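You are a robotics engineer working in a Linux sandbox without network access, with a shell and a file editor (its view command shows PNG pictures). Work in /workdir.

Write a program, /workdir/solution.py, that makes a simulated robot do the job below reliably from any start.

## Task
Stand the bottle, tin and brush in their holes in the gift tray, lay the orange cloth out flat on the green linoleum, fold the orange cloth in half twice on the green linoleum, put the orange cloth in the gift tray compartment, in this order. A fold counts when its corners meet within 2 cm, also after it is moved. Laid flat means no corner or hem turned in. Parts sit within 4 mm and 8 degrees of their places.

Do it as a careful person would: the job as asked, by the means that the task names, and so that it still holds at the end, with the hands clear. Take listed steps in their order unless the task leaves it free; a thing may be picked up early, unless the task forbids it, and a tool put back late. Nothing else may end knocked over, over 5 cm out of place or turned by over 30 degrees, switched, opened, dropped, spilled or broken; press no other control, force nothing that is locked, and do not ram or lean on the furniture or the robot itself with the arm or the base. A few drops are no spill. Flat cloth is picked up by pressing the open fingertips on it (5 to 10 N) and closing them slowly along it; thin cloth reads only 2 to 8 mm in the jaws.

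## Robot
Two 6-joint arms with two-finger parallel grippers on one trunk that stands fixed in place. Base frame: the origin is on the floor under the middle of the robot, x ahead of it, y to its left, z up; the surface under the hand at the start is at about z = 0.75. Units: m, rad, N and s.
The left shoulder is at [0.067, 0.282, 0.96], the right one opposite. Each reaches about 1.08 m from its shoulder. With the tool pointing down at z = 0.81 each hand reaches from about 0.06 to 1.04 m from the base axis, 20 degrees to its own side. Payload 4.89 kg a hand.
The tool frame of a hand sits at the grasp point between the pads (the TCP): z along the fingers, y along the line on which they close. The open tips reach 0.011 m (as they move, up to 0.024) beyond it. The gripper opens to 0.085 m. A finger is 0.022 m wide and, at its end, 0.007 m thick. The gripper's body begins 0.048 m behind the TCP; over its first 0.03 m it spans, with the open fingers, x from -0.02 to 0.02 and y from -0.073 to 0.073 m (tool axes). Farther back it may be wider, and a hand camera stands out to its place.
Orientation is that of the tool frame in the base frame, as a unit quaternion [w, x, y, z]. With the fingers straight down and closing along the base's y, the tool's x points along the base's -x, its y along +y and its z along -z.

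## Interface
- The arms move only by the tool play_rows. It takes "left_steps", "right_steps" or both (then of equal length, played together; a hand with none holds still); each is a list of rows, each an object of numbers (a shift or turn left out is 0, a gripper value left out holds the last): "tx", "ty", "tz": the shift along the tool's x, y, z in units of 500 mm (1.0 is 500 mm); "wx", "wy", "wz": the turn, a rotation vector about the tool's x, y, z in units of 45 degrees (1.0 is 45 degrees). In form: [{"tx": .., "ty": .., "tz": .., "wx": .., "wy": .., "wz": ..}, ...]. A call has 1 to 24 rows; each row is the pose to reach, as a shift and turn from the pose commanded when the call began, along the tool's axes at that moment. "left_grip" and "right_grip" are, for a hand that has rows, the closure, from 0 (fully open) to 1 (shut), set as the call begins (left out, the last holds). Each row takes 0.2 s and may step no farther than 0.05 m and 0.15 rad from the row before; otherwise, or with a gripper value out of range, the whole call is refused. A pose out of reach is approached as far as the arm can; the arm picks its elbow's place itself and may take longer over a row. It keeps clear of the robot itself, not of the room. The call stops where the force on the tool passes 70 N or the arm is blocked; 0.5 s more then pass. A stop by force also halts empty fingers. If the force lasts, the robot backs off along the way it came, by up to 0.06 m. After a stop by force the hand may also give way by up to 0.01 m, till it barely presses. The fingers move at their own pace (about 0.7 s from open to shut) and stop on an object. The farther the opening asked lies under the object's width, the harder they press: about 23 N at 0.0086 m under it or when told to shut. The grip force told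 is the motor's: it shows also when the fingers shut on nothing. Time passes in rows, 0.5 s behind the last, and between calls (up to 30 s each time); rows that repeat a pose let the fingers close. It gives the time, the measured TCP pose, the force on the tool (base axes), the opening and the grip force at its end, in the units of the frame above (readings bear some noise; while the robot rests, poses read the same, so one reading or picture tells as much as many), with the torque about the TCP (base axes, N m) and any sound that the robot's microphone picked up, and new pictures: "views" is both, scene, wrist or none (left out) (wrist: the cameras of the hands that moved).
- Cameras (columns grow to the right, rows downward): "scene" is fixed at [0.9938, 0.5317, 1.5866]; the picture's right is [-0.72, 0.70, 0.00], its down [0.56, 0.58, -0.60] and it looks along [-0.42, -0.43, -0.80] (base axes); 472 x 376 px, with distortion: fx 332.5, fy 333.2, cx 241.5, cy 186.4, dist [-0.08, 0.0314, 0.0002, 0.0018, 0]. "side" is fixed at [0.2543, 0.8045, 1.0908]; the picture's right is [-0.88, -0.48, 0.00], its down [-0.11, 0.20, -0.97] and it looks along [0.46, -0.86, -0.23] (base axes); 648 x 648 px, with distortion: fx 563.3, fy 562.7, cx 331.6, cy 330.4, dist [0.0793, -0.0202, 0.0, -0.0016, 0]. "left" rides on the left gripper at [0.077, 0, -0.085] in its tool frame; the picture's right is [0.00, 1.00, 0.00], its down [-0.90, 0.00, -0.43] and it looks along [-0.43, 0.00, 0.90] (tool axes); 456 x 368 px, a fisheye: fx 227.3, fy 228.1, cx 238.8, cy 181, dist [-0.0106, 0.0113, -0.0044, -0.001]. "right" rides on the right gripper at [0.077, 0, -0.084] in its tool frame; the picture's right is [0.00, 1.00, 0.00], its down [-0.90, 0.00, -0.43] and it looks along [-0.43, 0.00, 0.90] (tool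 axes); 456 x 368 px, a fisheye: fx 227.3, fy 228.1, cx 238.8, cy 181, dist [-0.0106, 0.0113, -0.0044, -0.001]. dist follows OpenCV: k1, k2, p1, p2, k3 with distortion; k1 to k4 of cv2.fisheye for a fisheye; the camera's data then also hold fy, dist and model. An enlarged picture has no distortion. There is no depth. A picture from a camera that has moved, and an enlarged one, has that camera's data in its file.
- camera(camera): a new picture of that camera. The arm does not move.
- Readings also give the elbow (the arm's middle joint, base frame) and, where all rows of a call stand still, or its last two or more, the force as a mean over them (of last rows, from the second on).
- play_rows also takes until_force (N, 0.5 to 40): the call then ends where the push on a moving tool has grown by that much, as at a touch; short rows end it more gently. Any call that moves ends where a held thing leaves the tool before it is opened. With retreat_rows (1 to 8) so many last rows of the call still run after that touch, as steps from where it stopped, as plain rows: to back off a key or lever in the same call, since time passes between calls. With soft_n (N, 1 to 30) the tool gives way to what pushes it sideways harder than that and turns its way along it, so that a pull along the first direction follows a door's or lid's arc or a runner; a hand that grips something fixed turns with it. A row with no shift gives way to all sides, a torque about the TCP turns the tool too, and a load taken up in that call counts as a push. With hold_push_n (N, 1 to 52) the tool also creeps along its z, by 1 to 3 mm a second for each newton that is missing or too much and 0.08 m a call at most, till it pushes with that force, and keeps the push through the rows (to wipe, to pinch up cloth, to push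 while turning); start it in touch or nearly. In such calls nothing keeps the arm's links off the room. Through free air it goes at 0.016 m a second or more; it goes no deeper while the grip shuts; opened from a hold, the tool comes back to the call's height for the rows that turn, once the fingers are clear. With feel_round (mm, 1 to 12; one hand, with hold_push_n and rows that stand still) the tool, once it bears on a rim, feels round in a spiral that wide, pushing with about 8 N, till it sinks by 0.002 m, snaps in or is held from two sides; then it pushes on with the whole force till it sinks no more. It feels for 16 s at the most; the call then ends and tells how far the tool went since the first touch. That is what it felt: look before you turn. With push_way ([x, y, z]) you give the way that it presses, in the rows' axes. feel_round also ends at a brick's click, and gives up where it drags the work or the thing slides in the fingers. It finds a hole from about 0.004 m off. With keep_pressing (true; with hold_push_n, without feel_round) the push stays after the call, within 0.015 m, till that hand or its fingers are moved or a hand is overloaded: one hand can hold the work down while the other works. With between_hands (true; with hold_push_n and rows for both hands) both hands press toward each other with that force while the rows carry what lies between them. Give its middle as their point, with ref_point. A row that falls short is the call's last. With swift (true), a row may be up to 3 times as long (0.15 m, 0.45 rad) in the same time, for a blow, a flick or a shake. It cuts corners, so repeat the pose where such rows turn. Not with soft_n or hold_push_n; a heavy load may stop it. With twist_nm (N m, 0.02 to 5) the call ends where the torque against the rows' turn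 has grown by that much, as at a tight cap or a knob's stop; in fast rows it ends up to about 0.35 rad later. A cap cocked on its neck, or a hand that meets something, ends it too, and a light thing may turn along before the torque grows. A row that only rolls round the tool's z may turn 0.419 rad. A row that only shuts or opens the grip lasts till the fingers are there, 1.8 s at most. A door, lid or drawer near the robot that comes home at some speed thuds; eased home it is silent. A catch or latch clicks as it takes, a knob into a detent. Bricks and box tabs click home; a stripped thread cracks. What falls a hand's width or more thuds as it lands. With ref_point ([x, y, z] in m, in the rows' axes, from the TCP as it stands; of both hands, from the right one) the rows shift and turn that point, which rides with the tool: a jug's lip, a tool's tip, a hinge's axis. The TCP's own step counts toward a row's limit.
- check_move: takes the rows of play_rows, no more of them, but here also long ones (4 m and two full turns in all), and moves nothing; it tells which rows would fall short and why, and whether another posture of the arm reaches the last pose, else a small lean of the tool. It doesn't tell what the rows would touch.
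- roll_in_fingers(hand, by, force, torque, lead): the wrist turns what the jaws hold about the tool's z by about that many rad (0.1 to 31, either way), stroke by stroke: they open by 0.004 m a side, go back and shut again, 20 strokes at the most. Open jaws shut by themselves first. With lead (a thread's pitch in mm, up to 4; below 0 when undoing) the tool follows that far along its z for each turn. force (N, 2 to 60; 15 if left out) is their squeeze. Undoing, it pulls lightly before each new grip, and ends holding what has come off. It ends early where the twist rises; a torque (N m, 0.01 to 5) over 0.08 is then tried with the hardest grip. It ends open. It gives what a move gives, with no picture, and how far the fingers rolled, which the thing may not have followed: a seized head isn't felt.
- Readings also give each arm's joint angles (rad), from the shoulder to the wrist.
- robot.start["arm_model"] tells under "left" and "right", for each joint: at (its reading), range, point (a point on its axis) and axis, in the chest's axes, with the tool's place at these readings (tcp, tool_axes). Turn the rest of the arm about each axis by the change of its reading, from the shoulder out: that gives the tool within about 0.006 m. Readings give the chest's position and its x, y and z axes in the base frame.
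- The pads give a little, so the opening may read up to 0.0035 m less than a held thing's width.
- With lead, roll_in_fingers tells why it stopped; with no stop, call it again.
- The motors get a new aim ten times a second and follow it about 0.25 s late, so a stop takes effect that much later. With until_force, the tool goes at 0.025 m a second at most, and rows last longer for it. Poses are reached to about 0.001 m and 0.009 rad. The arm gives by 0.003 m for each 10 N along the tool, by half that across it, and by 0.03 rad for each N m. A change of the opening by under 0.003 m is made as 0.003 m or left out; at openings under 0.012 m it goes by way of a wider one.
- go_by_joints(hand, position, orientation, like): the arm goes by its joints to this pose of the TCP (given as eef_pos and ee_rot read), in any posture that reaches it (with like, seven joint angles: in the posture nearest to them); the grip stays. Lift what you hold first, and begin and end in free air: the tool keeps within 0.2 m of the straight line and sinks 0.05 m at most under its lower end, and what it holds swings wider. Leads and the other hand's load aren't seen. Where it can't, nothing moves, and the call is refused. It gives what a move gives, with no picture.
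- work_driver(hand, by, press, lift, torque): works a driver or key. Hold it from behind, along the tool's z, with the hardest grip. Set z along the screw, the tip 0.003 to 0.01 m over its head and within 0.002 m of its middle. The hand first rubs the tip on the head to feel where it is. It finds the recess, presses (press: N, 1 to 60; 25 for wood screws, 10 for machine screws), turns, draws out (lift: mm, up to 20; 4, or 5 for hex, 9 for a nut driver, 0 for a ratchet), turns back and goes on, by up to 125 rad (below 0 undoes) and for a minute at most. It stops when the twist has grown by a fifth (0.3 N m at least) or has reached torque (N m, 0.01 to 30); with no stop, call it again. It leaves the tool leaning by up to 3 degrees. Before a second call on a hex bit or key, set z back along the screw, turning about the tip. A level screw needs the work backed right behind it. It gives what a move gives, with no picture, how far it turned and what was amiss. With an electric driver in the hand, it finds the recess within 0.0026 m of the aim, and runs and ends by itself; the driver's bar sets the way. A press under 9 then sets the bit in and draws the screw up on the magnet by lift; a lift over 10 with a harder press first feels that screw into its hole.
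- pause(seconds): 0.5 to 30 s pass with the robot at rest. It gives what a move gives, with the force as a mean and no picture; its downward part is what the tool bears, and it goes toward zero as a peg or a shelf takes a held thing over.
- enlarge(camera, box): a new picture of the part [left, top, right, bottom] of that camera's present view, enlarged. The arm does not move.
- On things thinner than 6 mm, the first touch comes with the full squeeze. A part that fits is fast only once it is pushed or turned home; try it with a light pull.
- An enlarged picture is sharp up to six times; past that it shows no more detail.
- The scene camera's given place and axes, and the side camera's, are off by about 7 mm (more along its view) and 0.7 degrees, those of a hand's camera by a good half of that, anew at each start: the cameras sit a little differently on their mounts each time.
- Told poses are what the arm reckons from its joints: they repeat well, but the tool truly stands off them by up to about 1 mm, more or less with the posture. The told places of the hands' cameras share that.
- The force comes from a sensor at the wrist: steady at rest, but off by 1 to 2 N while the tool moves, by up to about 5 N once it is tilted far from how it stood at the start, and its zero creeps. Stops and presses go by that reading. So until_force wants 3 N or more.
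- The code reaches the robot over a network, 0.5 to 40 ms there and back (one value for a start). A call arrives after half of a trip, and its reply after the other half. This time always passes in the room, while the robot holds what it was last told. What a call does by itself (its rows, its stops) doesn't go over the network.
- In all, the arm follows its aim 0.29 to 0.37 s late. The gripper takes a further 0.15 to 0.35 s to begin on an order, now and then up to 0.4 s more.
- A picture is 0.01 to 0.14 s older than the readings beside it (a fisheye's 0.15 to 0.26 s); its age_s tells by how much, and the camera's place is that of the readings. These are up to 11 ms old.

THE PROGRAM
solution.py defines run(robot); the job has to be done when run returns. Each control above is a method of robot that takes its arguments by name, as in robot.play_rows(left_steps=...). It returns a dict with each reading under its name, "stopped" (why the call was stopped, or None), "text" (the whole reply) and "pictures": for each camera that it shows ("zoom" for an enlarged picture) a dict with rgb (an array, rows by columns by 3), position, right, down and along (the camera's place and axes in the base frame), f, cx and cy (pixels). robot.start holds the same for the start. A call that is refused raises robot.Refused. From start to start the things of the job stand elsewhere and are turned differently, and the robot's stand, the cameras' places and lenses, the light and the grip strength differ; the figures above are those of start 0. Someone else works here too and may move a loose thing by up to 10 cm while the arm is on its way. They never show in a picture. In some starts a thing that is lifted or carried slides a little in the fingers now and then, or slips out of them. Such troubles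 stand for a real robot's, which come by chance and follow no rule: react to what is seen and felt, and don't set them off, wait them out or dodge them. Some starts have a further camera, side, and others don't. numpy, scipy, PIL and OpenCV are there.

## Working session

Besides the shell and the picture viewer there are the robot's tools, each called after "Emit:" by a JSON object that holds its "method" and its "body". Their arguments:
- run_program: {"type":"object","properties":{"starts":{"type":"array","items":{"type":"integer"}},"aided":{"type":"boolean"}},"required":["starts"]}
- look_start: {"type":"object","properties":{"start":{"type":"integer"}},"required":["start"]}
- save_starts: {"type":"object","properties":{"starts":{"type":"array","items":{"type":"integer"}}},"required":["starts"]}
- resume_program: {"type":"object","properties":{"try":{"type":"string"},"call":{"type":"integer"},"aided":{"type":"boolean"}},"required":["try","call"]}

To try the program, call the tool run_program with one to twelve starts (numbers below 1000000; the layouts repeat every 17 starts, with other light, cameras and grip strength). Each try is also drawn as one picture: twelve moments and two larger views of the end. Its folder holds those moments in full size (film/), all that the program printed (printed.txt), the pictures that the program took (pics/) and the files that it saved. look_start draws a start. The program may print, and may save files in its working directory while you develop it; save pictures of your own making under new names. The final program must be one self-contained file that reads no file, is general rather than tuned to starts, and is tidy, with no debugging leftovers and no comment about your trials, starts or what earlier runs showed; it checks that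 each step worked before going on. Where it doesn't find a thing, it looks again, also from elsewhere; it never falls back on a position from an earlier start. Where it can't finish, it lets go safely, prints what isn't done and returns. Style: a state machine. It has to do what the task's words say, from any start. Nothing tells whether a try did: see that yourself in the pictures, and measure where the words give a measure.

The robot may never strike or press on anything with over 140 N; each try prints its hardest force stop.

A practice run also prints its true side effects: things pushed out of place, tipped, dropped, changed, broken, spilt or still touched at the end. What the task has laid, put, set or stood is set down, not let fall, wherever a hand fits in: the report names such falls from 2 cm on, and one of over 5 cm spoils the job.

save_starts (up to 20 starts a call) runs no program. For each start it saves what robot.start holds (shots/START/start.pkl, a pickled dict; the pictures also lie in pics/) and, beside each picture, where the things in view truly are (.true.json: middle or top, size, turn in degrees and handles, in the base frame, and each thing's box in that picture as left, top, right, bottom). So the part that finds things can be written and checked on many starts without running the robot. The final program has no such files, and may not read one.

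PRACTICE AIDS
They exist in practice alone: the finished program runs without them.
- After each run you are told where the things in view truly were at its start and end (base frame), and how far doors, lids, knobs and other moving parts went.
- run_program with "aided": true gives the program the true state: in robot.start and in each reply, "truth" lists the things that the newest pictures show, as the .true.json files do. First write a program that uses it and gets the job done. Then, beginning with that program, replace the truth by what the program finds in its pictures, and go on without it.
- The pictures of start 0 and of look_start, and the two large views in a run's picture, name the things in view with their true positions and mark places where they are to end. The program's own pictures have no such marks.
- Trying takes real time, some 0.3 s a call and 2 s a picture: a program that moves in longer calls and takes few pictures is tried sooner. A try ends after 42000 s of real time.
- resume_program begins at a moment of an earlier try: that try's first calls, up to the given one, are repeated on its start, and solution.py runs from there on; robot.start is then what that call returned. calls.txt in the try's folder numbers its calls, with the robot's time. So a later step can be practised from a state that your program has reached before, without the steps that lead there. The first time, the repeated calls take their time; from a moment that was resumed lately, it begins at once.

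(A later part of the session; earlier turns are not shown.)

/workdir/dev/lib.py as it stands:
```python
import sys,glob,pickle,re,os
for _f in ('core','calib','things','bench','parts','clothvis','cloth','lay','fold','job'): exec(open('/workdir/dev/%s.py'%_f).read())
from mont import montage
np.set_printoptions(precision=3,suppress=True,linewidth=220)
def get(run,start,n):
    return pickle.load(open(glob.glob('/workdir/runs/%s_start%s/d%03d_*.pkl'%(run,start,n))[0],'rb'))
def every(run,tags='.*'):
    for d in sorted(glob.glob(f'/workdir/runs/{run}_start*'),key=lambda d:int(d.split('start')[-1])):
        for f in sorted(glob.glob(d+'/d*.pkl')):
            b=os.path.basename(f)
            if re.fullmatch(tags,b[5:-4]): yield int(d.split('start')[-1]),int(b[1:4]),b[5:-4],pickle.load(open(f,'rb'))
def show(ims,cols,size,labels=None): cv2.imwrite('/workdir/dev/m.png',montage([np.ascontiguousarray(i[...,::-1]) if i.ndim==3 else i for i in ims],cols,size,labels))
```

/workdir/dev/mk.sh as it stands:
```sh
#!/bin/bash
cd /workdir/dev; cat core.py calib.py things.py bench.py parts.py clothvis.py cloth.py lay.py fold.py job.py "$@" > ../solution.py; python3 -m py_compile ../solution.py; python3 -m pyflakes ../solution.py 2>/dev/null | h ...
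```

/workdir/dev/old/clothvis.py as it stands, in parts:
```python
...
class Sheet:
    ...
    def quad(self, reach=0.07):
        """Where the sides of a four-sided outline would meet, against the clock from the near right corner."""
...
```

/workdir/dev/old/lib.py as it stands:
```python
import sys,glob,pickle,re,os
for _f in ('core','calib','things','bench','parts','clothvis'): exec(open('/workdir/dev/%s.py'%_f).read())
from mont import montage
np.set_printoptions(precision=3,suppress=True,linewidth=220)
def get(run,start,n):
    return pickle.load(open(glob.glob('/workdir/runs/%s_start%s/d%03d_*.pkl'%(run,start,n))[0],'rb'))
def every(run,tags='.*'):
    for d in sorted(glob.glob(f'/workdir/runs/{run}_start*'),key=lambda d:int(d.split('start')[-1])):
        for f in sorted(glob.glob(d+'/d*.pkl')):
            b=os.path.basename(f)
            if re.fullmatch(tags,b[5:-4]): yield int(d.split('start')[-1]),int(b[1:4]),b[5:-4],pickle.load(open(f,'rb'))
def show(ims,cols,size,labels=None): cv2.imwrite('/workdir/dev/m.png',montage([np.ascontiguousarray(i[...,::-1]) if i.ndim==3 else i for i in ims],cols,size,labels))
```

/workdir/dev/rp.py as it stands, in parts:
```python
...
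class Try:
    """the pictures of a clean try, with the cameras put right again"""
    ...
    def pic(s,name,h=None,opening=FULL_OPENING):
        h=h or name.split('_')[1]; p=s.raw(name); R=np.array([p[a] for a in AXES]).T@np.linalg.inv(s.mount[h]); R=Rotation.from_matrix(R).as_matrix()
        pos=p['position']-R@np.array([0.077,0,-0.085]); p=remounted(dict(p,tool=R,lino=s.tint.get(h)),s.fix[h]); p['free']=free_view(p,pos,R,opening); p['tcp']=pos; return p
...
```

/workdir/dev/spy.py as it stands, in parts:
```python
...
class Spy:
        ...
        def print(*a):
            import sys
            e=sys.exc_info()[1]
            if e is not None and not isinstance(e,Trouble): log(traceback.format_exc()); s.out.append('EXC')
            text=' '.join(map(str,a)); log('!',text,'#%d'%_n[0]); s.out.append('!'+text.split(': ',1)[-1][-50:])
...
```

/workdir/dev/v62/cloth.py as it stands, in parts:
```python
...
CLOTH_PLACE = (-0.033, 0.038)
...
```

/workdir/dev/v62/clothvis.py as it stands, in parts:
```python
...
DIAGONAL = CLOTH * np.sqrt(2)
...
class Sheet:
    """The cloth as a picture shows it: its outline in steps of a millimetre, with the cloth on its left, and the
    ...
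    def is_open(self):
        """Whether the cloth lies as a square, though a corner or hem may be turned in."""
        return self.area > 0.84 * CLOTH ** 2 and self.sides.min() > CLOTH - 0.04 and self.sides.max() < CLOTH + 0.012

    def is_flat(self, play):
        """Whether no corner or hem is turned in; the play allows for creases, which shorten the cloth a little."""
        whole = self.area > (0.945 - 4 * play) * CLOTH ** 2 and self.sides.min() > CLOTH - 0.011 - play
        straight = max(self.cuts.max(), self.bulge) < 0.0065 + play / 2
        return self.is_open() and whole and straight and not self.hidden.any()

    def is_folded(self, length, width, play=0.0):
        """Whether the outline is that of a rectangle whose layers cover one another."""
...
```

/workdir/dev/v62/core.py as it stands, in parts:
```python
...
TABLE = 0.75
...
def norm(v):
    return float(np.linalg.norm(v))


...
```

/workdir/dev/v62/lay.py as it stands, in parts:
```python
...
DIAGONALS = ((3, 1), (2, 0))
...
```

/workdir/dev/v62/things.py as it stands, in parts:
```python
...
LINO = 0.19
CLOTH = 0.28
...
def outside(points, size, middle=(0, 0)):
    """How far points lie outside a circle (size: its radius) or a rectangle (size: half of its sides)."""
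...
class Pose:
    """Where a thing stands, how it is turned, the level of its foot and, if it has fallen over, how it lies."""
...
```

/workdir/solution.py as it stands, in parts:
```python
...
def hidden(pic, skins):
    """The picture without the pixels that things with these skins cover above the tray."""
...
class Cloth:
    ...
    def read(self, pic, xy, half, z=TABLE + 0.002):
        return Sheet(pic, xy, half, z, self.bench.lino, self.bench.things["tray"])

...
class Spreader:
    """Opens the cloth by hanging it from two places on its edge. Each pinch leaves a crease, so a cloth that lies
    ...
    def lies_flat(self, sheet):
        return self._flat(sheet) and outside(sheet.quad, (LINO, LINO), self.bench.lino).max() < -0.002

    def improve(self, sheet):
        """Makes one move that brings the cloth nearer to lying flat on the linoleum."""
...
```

```bash
cd /workdir/dev && grep -rIl -iE "minutes left|time left|until [0-9]{2}:[0-9]{2}" /workdir --include=*.txt --include=*.md --include=*.json 2>/dev/null | head; cat > t74.py <<'E'
from rp import *
from multiprocessing import Pool
def one(d):
    run,st=os.path.basename(d).split('_start')
    try:
        T=Try(run,st); F=T.files
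        ks=[i for i in range(21,len(F)-1) if F[i].endswith('left') and F[i+1].endswith('right')]
        for name in [f for f in F[:ks[-2]] if f.endswith('zoom')][::-1]:
            s=Sheet(T.pic(name,'left'),T.lino+CLOTH_PLACE,0.24,TABLE+.002,T.lino,Pose((0.8,-0.6),0))
            if outside(s.quad,(LINO,LINO),T.lino).max()<0: break
        short=[round((DIAGONAL-norm(s.quad[i]-s.quad[j]))*1e3) for i,j in DIAGONALS]
        return '%s %s %s area %.3f minside %d diag short %s bulge %4.1f cut %4.1f blunt %s'%(run,st,name[:3],s.area/CLOTH**2,s.sides.min()*1e3,short,s.bulge*1e3,s.cuts.max()*1e3,(s.bluntness*1e3).round().astype(int))
    except Exception as e: return '%s %r'%(st,e)
for r in Pool(8).map(one,sorted(sum([glob.glob(f'/workdir/runs/{r}_start*') for r in sys.argv[1:]],[]))): print(r)
E
timeout 500 python3 t74.py 057 061 062
```

```text
057 143 172 area 0.951 minside 273 diag short [13, 5] bulge  4.2 cut  5.9 blunt [14  8 10  8]
057 144 411 area 0.933 minside 268 diag short [6, 21] bulge  4.3 cut  4.2 blunt [ 9  9 10  7]
057 145 187 area 0.944 minside 269 diag short [8, 15] bulge  3.1 cut  4.1 blunt [10  9  8  8]
057 146 185 area 0.938 minside 269 diag short [11, 16] bulge  3.9 cut  4.1 blunt [10  8  9  9]
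057 147 343 area 0.938 minside 270 diag short [16, 8] bulge  4.4 cut  4.7 blunt [ 8 11  8  7]
057 148 248 area 0.942 minside 269 diag short [5, 17] bulge  3.0 cut  4.2 blunt [ 8  9 11  9]
057 149 169 area 0.965 minside 274 diag short [10, 4] bulge  3.0 cut  4.1 blunt [ 7  9 10 10]
057 150 175 area 0.935 minside 268 diag short [7, 19] bulge  3.8 cut  3.8 blunt [8 9 9 9]
057 151 217 area 0.946 minside 270 diag short [9, 14] bulge  3.2 cut  4.6 blunt [11  9  8  7]
057 152 260 area 0.955 minside 271 diag short [12, 5] bulge  3.2 cut  5.0 blunt [10 13 10  8]
057 153 209 area 0.932 minside 269 diag short [12, 16] bulge  2.9 cut  4.6 blunt [12  9  9  9]
057 154 210 area 0.961 minside 274 diag short [11, 3] bulge  3.5 cut  3.6 blunt [8 9 7 8]
061 155 229 area 0.930 minside 267 diag short [19, 8] bulge  5.0 cut  7.1 blunt [13 12  9 17]
061 156 186 area 0.952 minside 272 diag short [14, 4] bulge  3.2 cut  4.2 blunt [10  8 10  8]
061 157 186 area 0.951 minside 272 diag short [9, 12] bulge  3.4 cut  3.9 blunt [ 8 10  9  7]
061 158 171 area 0.958 minside 273 diag short [12, 4] bulge  2.9 cut  4.1 blunt [ 9 10  8  8]
061 159 178 area 0.974 minside 275 diag short [8, 3] bulge  3.2 cut  4.2 blunt [ 9  9 10  9]
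061 160 332 area 0.953 minside 271 diag short [13, 7] bulge  3.1 cut  4.4 blunt [ 7 11  8  9]
061 161 278 area 0.927 minside 269 diag short [7, 21] bulge  4.5 cut 10.6 blunt [ 9 26 10  9]
061 162 177 area 0.946 minside 269 diag short [17, 5] bulge  3.5 cut  4.1 blunt [10  8  8  9]
061 163 229 area 0.964 minside 272 diag short [5, 10] bulge  2.5 cut  3.9 blunt [10  8  8  8]
061 164 262 area 0.952 minside 271 diag short [8, 11] bulge  3.4 cut  3.6 blunt [9 7 9 8]
061 165 622 area 0.920 minside 267 diag short [9, 23] bulge  4.5 cut  3.8 blunt [ 6  8  7 10]
061 166 137 area 0.945 minside 269 diag short [11, 14] bulge  2.8 cut  3.8 blunt [9 9 8 9]
062 155 272 area 0.951 minside 272 diag short [12, 5] bulge  4.8 cut  8.0 blunt [ 7  9  8 20]
062 161 429 area 0.934 minside 268 diag short [19, 8] bulge  5.3 cut  3.7 blunt [8 9 8 7]
062 167 162 area 0.948 minside 269 diag short [6, 18] bulge  3.8 cut  4.8 blunt [8 9 8 9]
062 168 185 area 0.950 minside 270 diag short [14, 5] bulge  3.5 cut  5.1 blunt [10 10 10 10]
062 169 277 area 0.927 minside 267 diag short [17, 13] bulge  5.4 cut  7.6 blunt [ 8 10  8 10]
062 170 188 area 0.961 minside 272 diag short [5, 11] bulge  4.8 cut  6.4 blunt [ 9  9  8 10]
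062 171 173 area 0.959 minside 271 diag short [10, 6] bulge  3.6 cut  4.2 blunt [10  8  8  8]
062 172 779 area 0.933 minside 270 diag short [6, 17] bulge  4.9 cut  3.6 blunt [9 8 8 9]
062 173 331 area 0.915 minside 259 diag short [36, 7] bulge 10.0 cut  3.6 blunt [7 7 8 9]
062 174 285 area 0.961 minside 270 diag short [9, 7] bulge  3.5 cut  6.8 blunt [17  7  9  8]
062 175 186 area 0.939 minside 269 diag short [9, 15] bulge  3.0 cut  4.2 blunt [10 10 10  9]
062 176 170 area 0.952 minside 269 diag short [13, 7] bulge  2.6 cut  4.0 blunt [ 8 10  9  8]
```

```bash
cd /workdir && for r in 061 062; do for f in runs/${r}_start*; do echo "$f begun $(stat -c '%y' $f/solution.py | cut -c12-19) ended $(stat -c '%y' $f/film.png | cut -c12-19) sim $(tail -1 $f/calls.txt | cut -d' ' -f2) s"; done; done; for f in runs/05[89]_start* runs/060_start*; do echo "$f begun $(stat -c '%y' $f/solution.py | cut -c12-19) ended $(stat -c '%y' $f/film.png | cut -c12-19) sim $(tail -1 $f/calls.txt | cut -d' ' -f2) s"; done; ls runs/062_start174/film; cd dev; cat > t75.py <<'E'
from rp import *
def crop(st,n,x,y,r=0.11):
    im=cv2.imread(f'/workdir/runs/062_start{st}/pics/{n}.png')[...,::-1]; h,w=im.shape[:2]; R=int(r*w)
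    cx,cy=int(x*w),int(y*h); im=cv2.copyMakeBorder(im,R,R,R,R,cv2.BORDER_CONSTANT)
    return cv2.resize(im[cy:cy+2*R,cx:cx+2*R],(400,400),interpolation=cv2.INTER_CUBIC)
L=[('174','285_zoom',.2,.31),('174','294_zoom',.8,.3),('174','303_zoom',.81,.31),('174','318_zoom',.76,.73),
   ('169','277_zoom',.79,.31),('169','286_zoom',.24,.32),('169','295_zoom',.22,.32),('169','310_zoom',.26,.73),
   ('155','272_zoom',.81,.33),('155','294_zoom',.22,.35),('155','312_zoom',.21,.31),('155','327_zoom',.27,.74)]
show([crop(*l) for l in L],4,400,[l[0]+' '+l[1][:3] for l in L])
E
python3 t75.py
```

```text
runs/061_start155 begun 22:46:13 ended 00:00:00 sim 491.6 s
runs/061_start156 begun 22:46:13 ended 00:00:00 sim 417.2 s
runs/061_start157 begun 22:46:14 ended 00:00:00 sim 449.2 s
runs/061_start158 begun 22:46:09 ended 00:00:00 sim 417.1 s
runs/061_start159 begun 22:47:10 ended 00:00:00 sim 454.2 s
runs/061_start160 begun 22:46:14 ended 00:00:00 sim 674.6 s
runs/061_start161 begun 22:47:14 ended 00:00:00 sim 590.0 s
runs/061_start162 begun 22:47:12 ended 00:00:00 sim 431.0 s
runs/061_start163 begun 22:46:13 ended 00:00:00 sim 491.2 s
runs/061_start164 begun 22:47:12 ended 00:00:00 sim 556.6 s
runs/061_start165 begun 22:47:09 ended 00:00:00 sim 1136.6 s
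runs/061_start166 begun 22:47:09 ended 00:00:00 sim 333.7 s
runs/062_start155 begun 00:57:56 ended 00:00:00 sim 551.6 s
runs/062_start161 begun 00:57:10 ended 00:00:00 sim 833.6 s
runs/062_start167 begun 00:57:56 ended 00:00:00 sim 446.2 s
runs/062_start168 begun 00:57:10 ended 00:00:00 sim 470.3 s
runs/062_start169 begun 00:58:00 ended 00:00:00 sim 598.3 s
runs/062_start170 begun 00:57:59 ended 00:00:00 sim 468.6 s
runs/062_start171 begun 00:57:10 ended 00:00:00 sim 426.6 s
runs/062_start172 begun 00:57:10 ended 00:00:00 sim 1299.1 s
runs/062_start173 begun 00:57:12 ended 00:00:00 sim 673.4 s
runs/062_start174 begun 00:57:58 ended 00:00:00 sim 611.1 s
runs/062_start175 begun 00:57:56 ended 00:00:00 sim 431.2 s
runs/062_start176 begun 00:57:10 ended 00:00:00 sim 466.4 s
runs/058_start147 begun 17:32:11 ended 00:00:00 sim 672.1 s
runs/059_start147 begun 18:47:41 ended 00:00:00 sim 680.6 s
runs/060_start147 begun 21:23:15 ended 00:00:00 sim 691.2 s
00_0s.png
01_22s.png
02_67s.png
03_90s.png
04_115s.png
05_146s.png
06_195s.png
07_246s.png
08_306s.png
09_380s.png
10_502s.png
11_611s.png
```

View /workdir/dev/m.png

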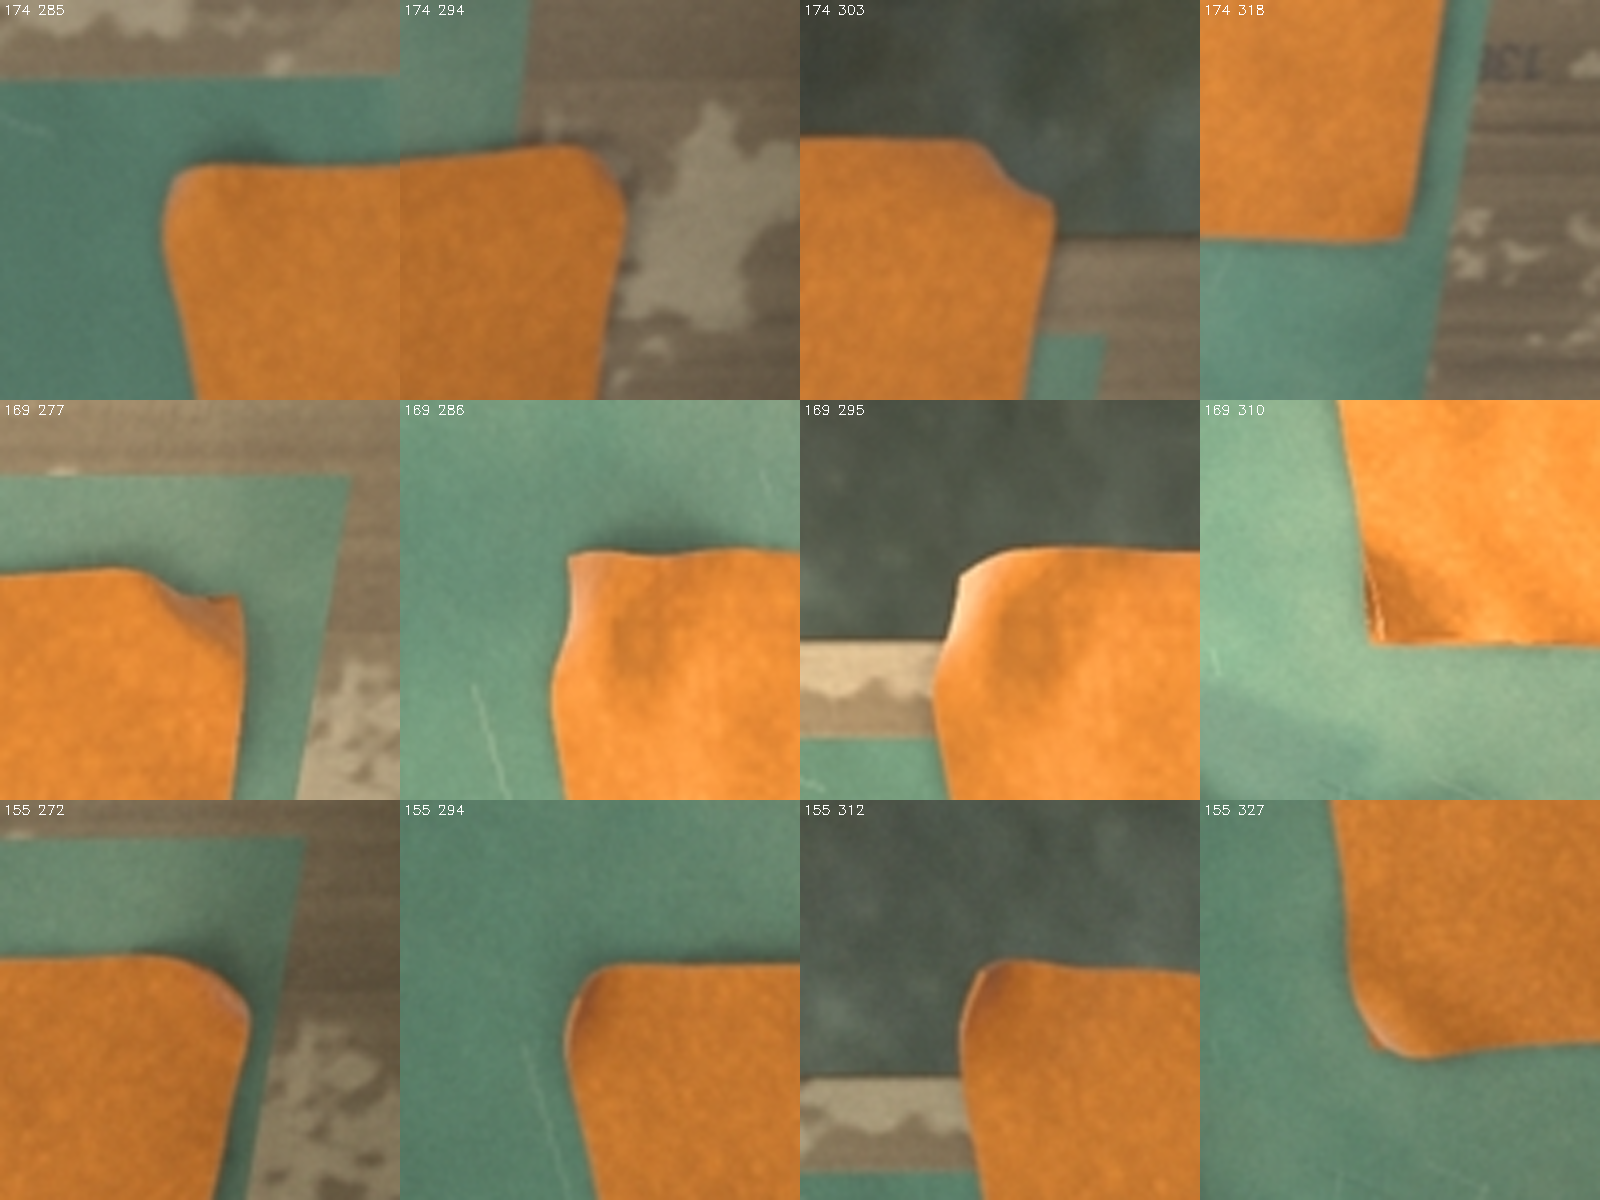

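```bash
cd /workdir/dev && cat lib.py | head -20; grep -n "^DIAGONAL\b\|^DIAGONAL =\|^CLOTH\b" ../solution.py; grep -n "is_flat" ../solution.py
python3 - <<'E'
p='clothvis.py'; t=open(p).read()
old='''        """Whether no corner or hem is turned in; the play allows for creases, which shorten the cloth a little."""
        whole = self.area > (0.945 - 4 * play) * CLOTH ** 2 and self.sides.min() > CLOTH - 0.011 - play
        straight = max(self.cuts.max(), self.bulge) < 0.0065 + play / 2
        return self.is_open() and whole and straight and not self.hidden.any()
'''
new='''        """Whether no corner or hem is turned in; the play allows for creases, which shorten the cloth a little."""
        whole = self.area > (0.945 - 4 * play) * CLOTH ** 2 and self.sides.min() > CLOTH - 0.011 - play
        straight = max(self.cuts.max(), self.bulge) < 0.0065 + play / 2
        untucked = np.linalg.norm(self.quad[:2] - self.quad[2:], axis=1).min() > DIAGONAL - 0.02 - play
        return self.is_open() and whole and straight and untucked and not self.hidden.any()
'''
assert t.count(old)==1; open(p,'w').write(t.replace(old,new))
E
./mk.sh; diff v62/solution.py ../solution.py
cat > t76.py <<'E'
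from rp import *
from multiprocessing import Pool
import importlib.util
def load(path,name):
    sp=importlib.util.spec_from_file_location(name,path); m=importlib.util.module_from_spec(sp); sp.loader.exec_module(m); return m
OLD,NEW=load('/workdir/dev/v62/solution.py','old'),load('/workdir/solution.py','new')
PLAYS=(0,0.002,0.004,0.005,0.007,0.009,0.01,0.012,0.014)
def one(d):
    run,st=os.path.basename(d).split('_start'); T=Try(run,st); F=T.files; n=0; out=[]
    ks=[i for i in range(21,len(F)-1) if F[i].endswith('left') and F[i+1].endswith('right')]
    for name in [f for f in F[21:ks[-2]] if f.endswith('zoom')]:
        try: s=NEW.Sheet(T.pic(name,'left'),T.lino+CLOTH_PLACE,0.24,TABLE+.002,T.lino,NEW.Pose((0.8,-0.6),0))
        except Exception: continue
        n+=1
        ch=[p for p in PLAYS if OLD.Sheet.is_flat(s,p)!=NEW.Sheet.is_flat(s,p)]
        if ch: out.append('%s %s %s differs at play %s; diagonal short by %.0f mm, area %.3f'%(run,st,name[:3],ch,1e3*(DIAGONAL-np.linalg.norm(s.quad[:2]-s.quad[2:],axis=1).min()),s.area/CLOTH**2))
    return n,out
R=Pool(8).map(one,sorted(sum([glob.glob(f'/workdir/runs/{r}_start*') for r in sys.argv[1:]],[])))
print(sum(n for n,_ in R),'pictures in',len(R),'tries')
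for _,o in R:
    for l in o: print(l)
E
timeout 540 python3 t76.py 057 061 062
```

```text
import sys,glob,pickle,re,os
for _f in ('core','calib','things','bench','parts','clothvis','cloth','lay','fold','job'): exec(open('/workdir/dev/%s.py'%_f).read())
from mont import montage
np.set_printoptions(precision=3,suppress=True,linewidth=220)
def get(run,start,n):
    return pickle.load(open(glob.glob('/workdir/runs/%s_start%s/d%03d_*.pkl'%(run,start,n))[0],'rb'))
def every(run,tags='.*'):
    for d in sorted(glob.glob(f'/workdir/runs/{run}_start*'),key=lambda d:int(d.split('start')[-1])):
        for f in sorted(glob.glob(d+'/d*.pkl')):
            b=os.path.basename(f)
            if re.fullmatch(tags,b[5:-4]): yield int(d.split('start')[-1]),int(b[1:4]),b[5:-4],pickle.load(open(f,'rb'))
def show(ims,cols,size,labels=None): cv2.imwrite('/workdir/dev/m.png',montage([np.ascontiguousarray(i[...,::-1]) if i.ndim==3 else i for i in ims],cols,size,labels))
390:CLOTH = 0.28
1248:DIAGONAL = CLOTH * np.sqrt(2)
1368:    def is_flat(self, play):
1649:        return sheet.is_flat(0.005 * stretched + 0.005 * self.tried["all"] + 0.002 * min(self.relaid, 2))
2191:        if not sheet.is_flat(0.014):
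1372c1372,1373
<         return self.is_open() and whole and straight and not self.hidden.any()
---
>         untucked = np.linalg.norm(self.quad[:2] - self.quad[2:], axis=1).min() > DIAGONAL - 0.02 - play
>         return self.is_open() and whole and straight and untucked and not self.hidden.any()
575 pictures in 36 tries
057 148 237 differs at play [0.014]; diagonal short by 36 mm, area 0.897
061 155 218 differs at play [0.014]; diagonal short by 35 mm, area 0.897
062 155 241 differs at play [0.012, 0.014]; diagonal short by 36 mm, area 0.898
062 172 347 differs at play [0.014]; diagonal short by 36 mm, area 0.890
062 173 329 differs at play [0.01, 0.012, 0.014]; diagonal short by 36 mm, area 0.913
062 173 331 differs at play [0.01, 0.012, 0.014]; diagonal short by 36 mm, area 0.915
062 173 340 differs at play [0.012, 0.014]; diagonal short by 41 mm, area 0.898
062 173 349 differs at play [0.009, 0.01, 0.012]; diagonal short by 33 mm, area 0.926
062 173 357 differs at play [0.009, 0.01]; diagonal short by 32 mm, area 0.917
```

```bash
cd /workdir/dev && sed -i 's/"""Whether no corner or hem is turned in; the play allows for creases, which shorten the cloth a little."""/"""Whether no corner or hem is turned or tucked in; the play allows for creases, which shorten it a little."""/' clothvis.py && ./mk.sh && cat > t77.py <<'E'
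from rp import *
from types import SimpleNamespace as NS
T=Try('062','173'); s=Sheet(T.pic('329_zoom','left'),T.lino+CLOTH_PLACE,0.24,TABLE+.002,T.lino,Pose((0.8,-0.6),0))
say=lambda n:(lambda *a,**k: print('  ->',n))
c=NS(bench=NS(lino=T.lino),arms=None,place=T.lino+CLOTH_PLACE,haul=say('haul'),shove=say('shove'),look=lambda:s)
S=Spreader(c)
for n in ('_stretch','_comb','_open','_lay_by_hem','turn'): setattr(S,n,say(n))
for i in range(5):
    print('flat?',S.lies_flat(s)); S.improve(s)
E
python3 t77.py; cd ..; diff dev/v62/solution.py solution.py; awk 'length>120' solution.py | wc -l; python3 -c "import solution; print(callable(solution.run))"; mkdir -p dev/v63 && cp solution.py dev/v63/
```

```text
flat? False
  -> _stretch
flat? False
  -> _stretch
flat? False
  -> _stretch
flat? False
  -> _lay_by_hem
flat? False
  -> _lay_by_hem
1369c1369
<         """Whether no corner or hem is turned in; the play allows for creases, which shorten the cloth a little."""
---
>         """Whether no corner or hem is turned or tucked in; the play allows for creases, which shorten it a little."""
1372c1372,1373
<         return self.is_open() and whole and straight and not self.hidden.any()
---
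>         untucked = np.linalg.norm(self.quad[:2] - self.quad[2:], axis=1).min() > DIAGONAL - 0.02 - play
>         return self.is_open() and whole and straight and untucked and not self.hidden.any()
0
True
```

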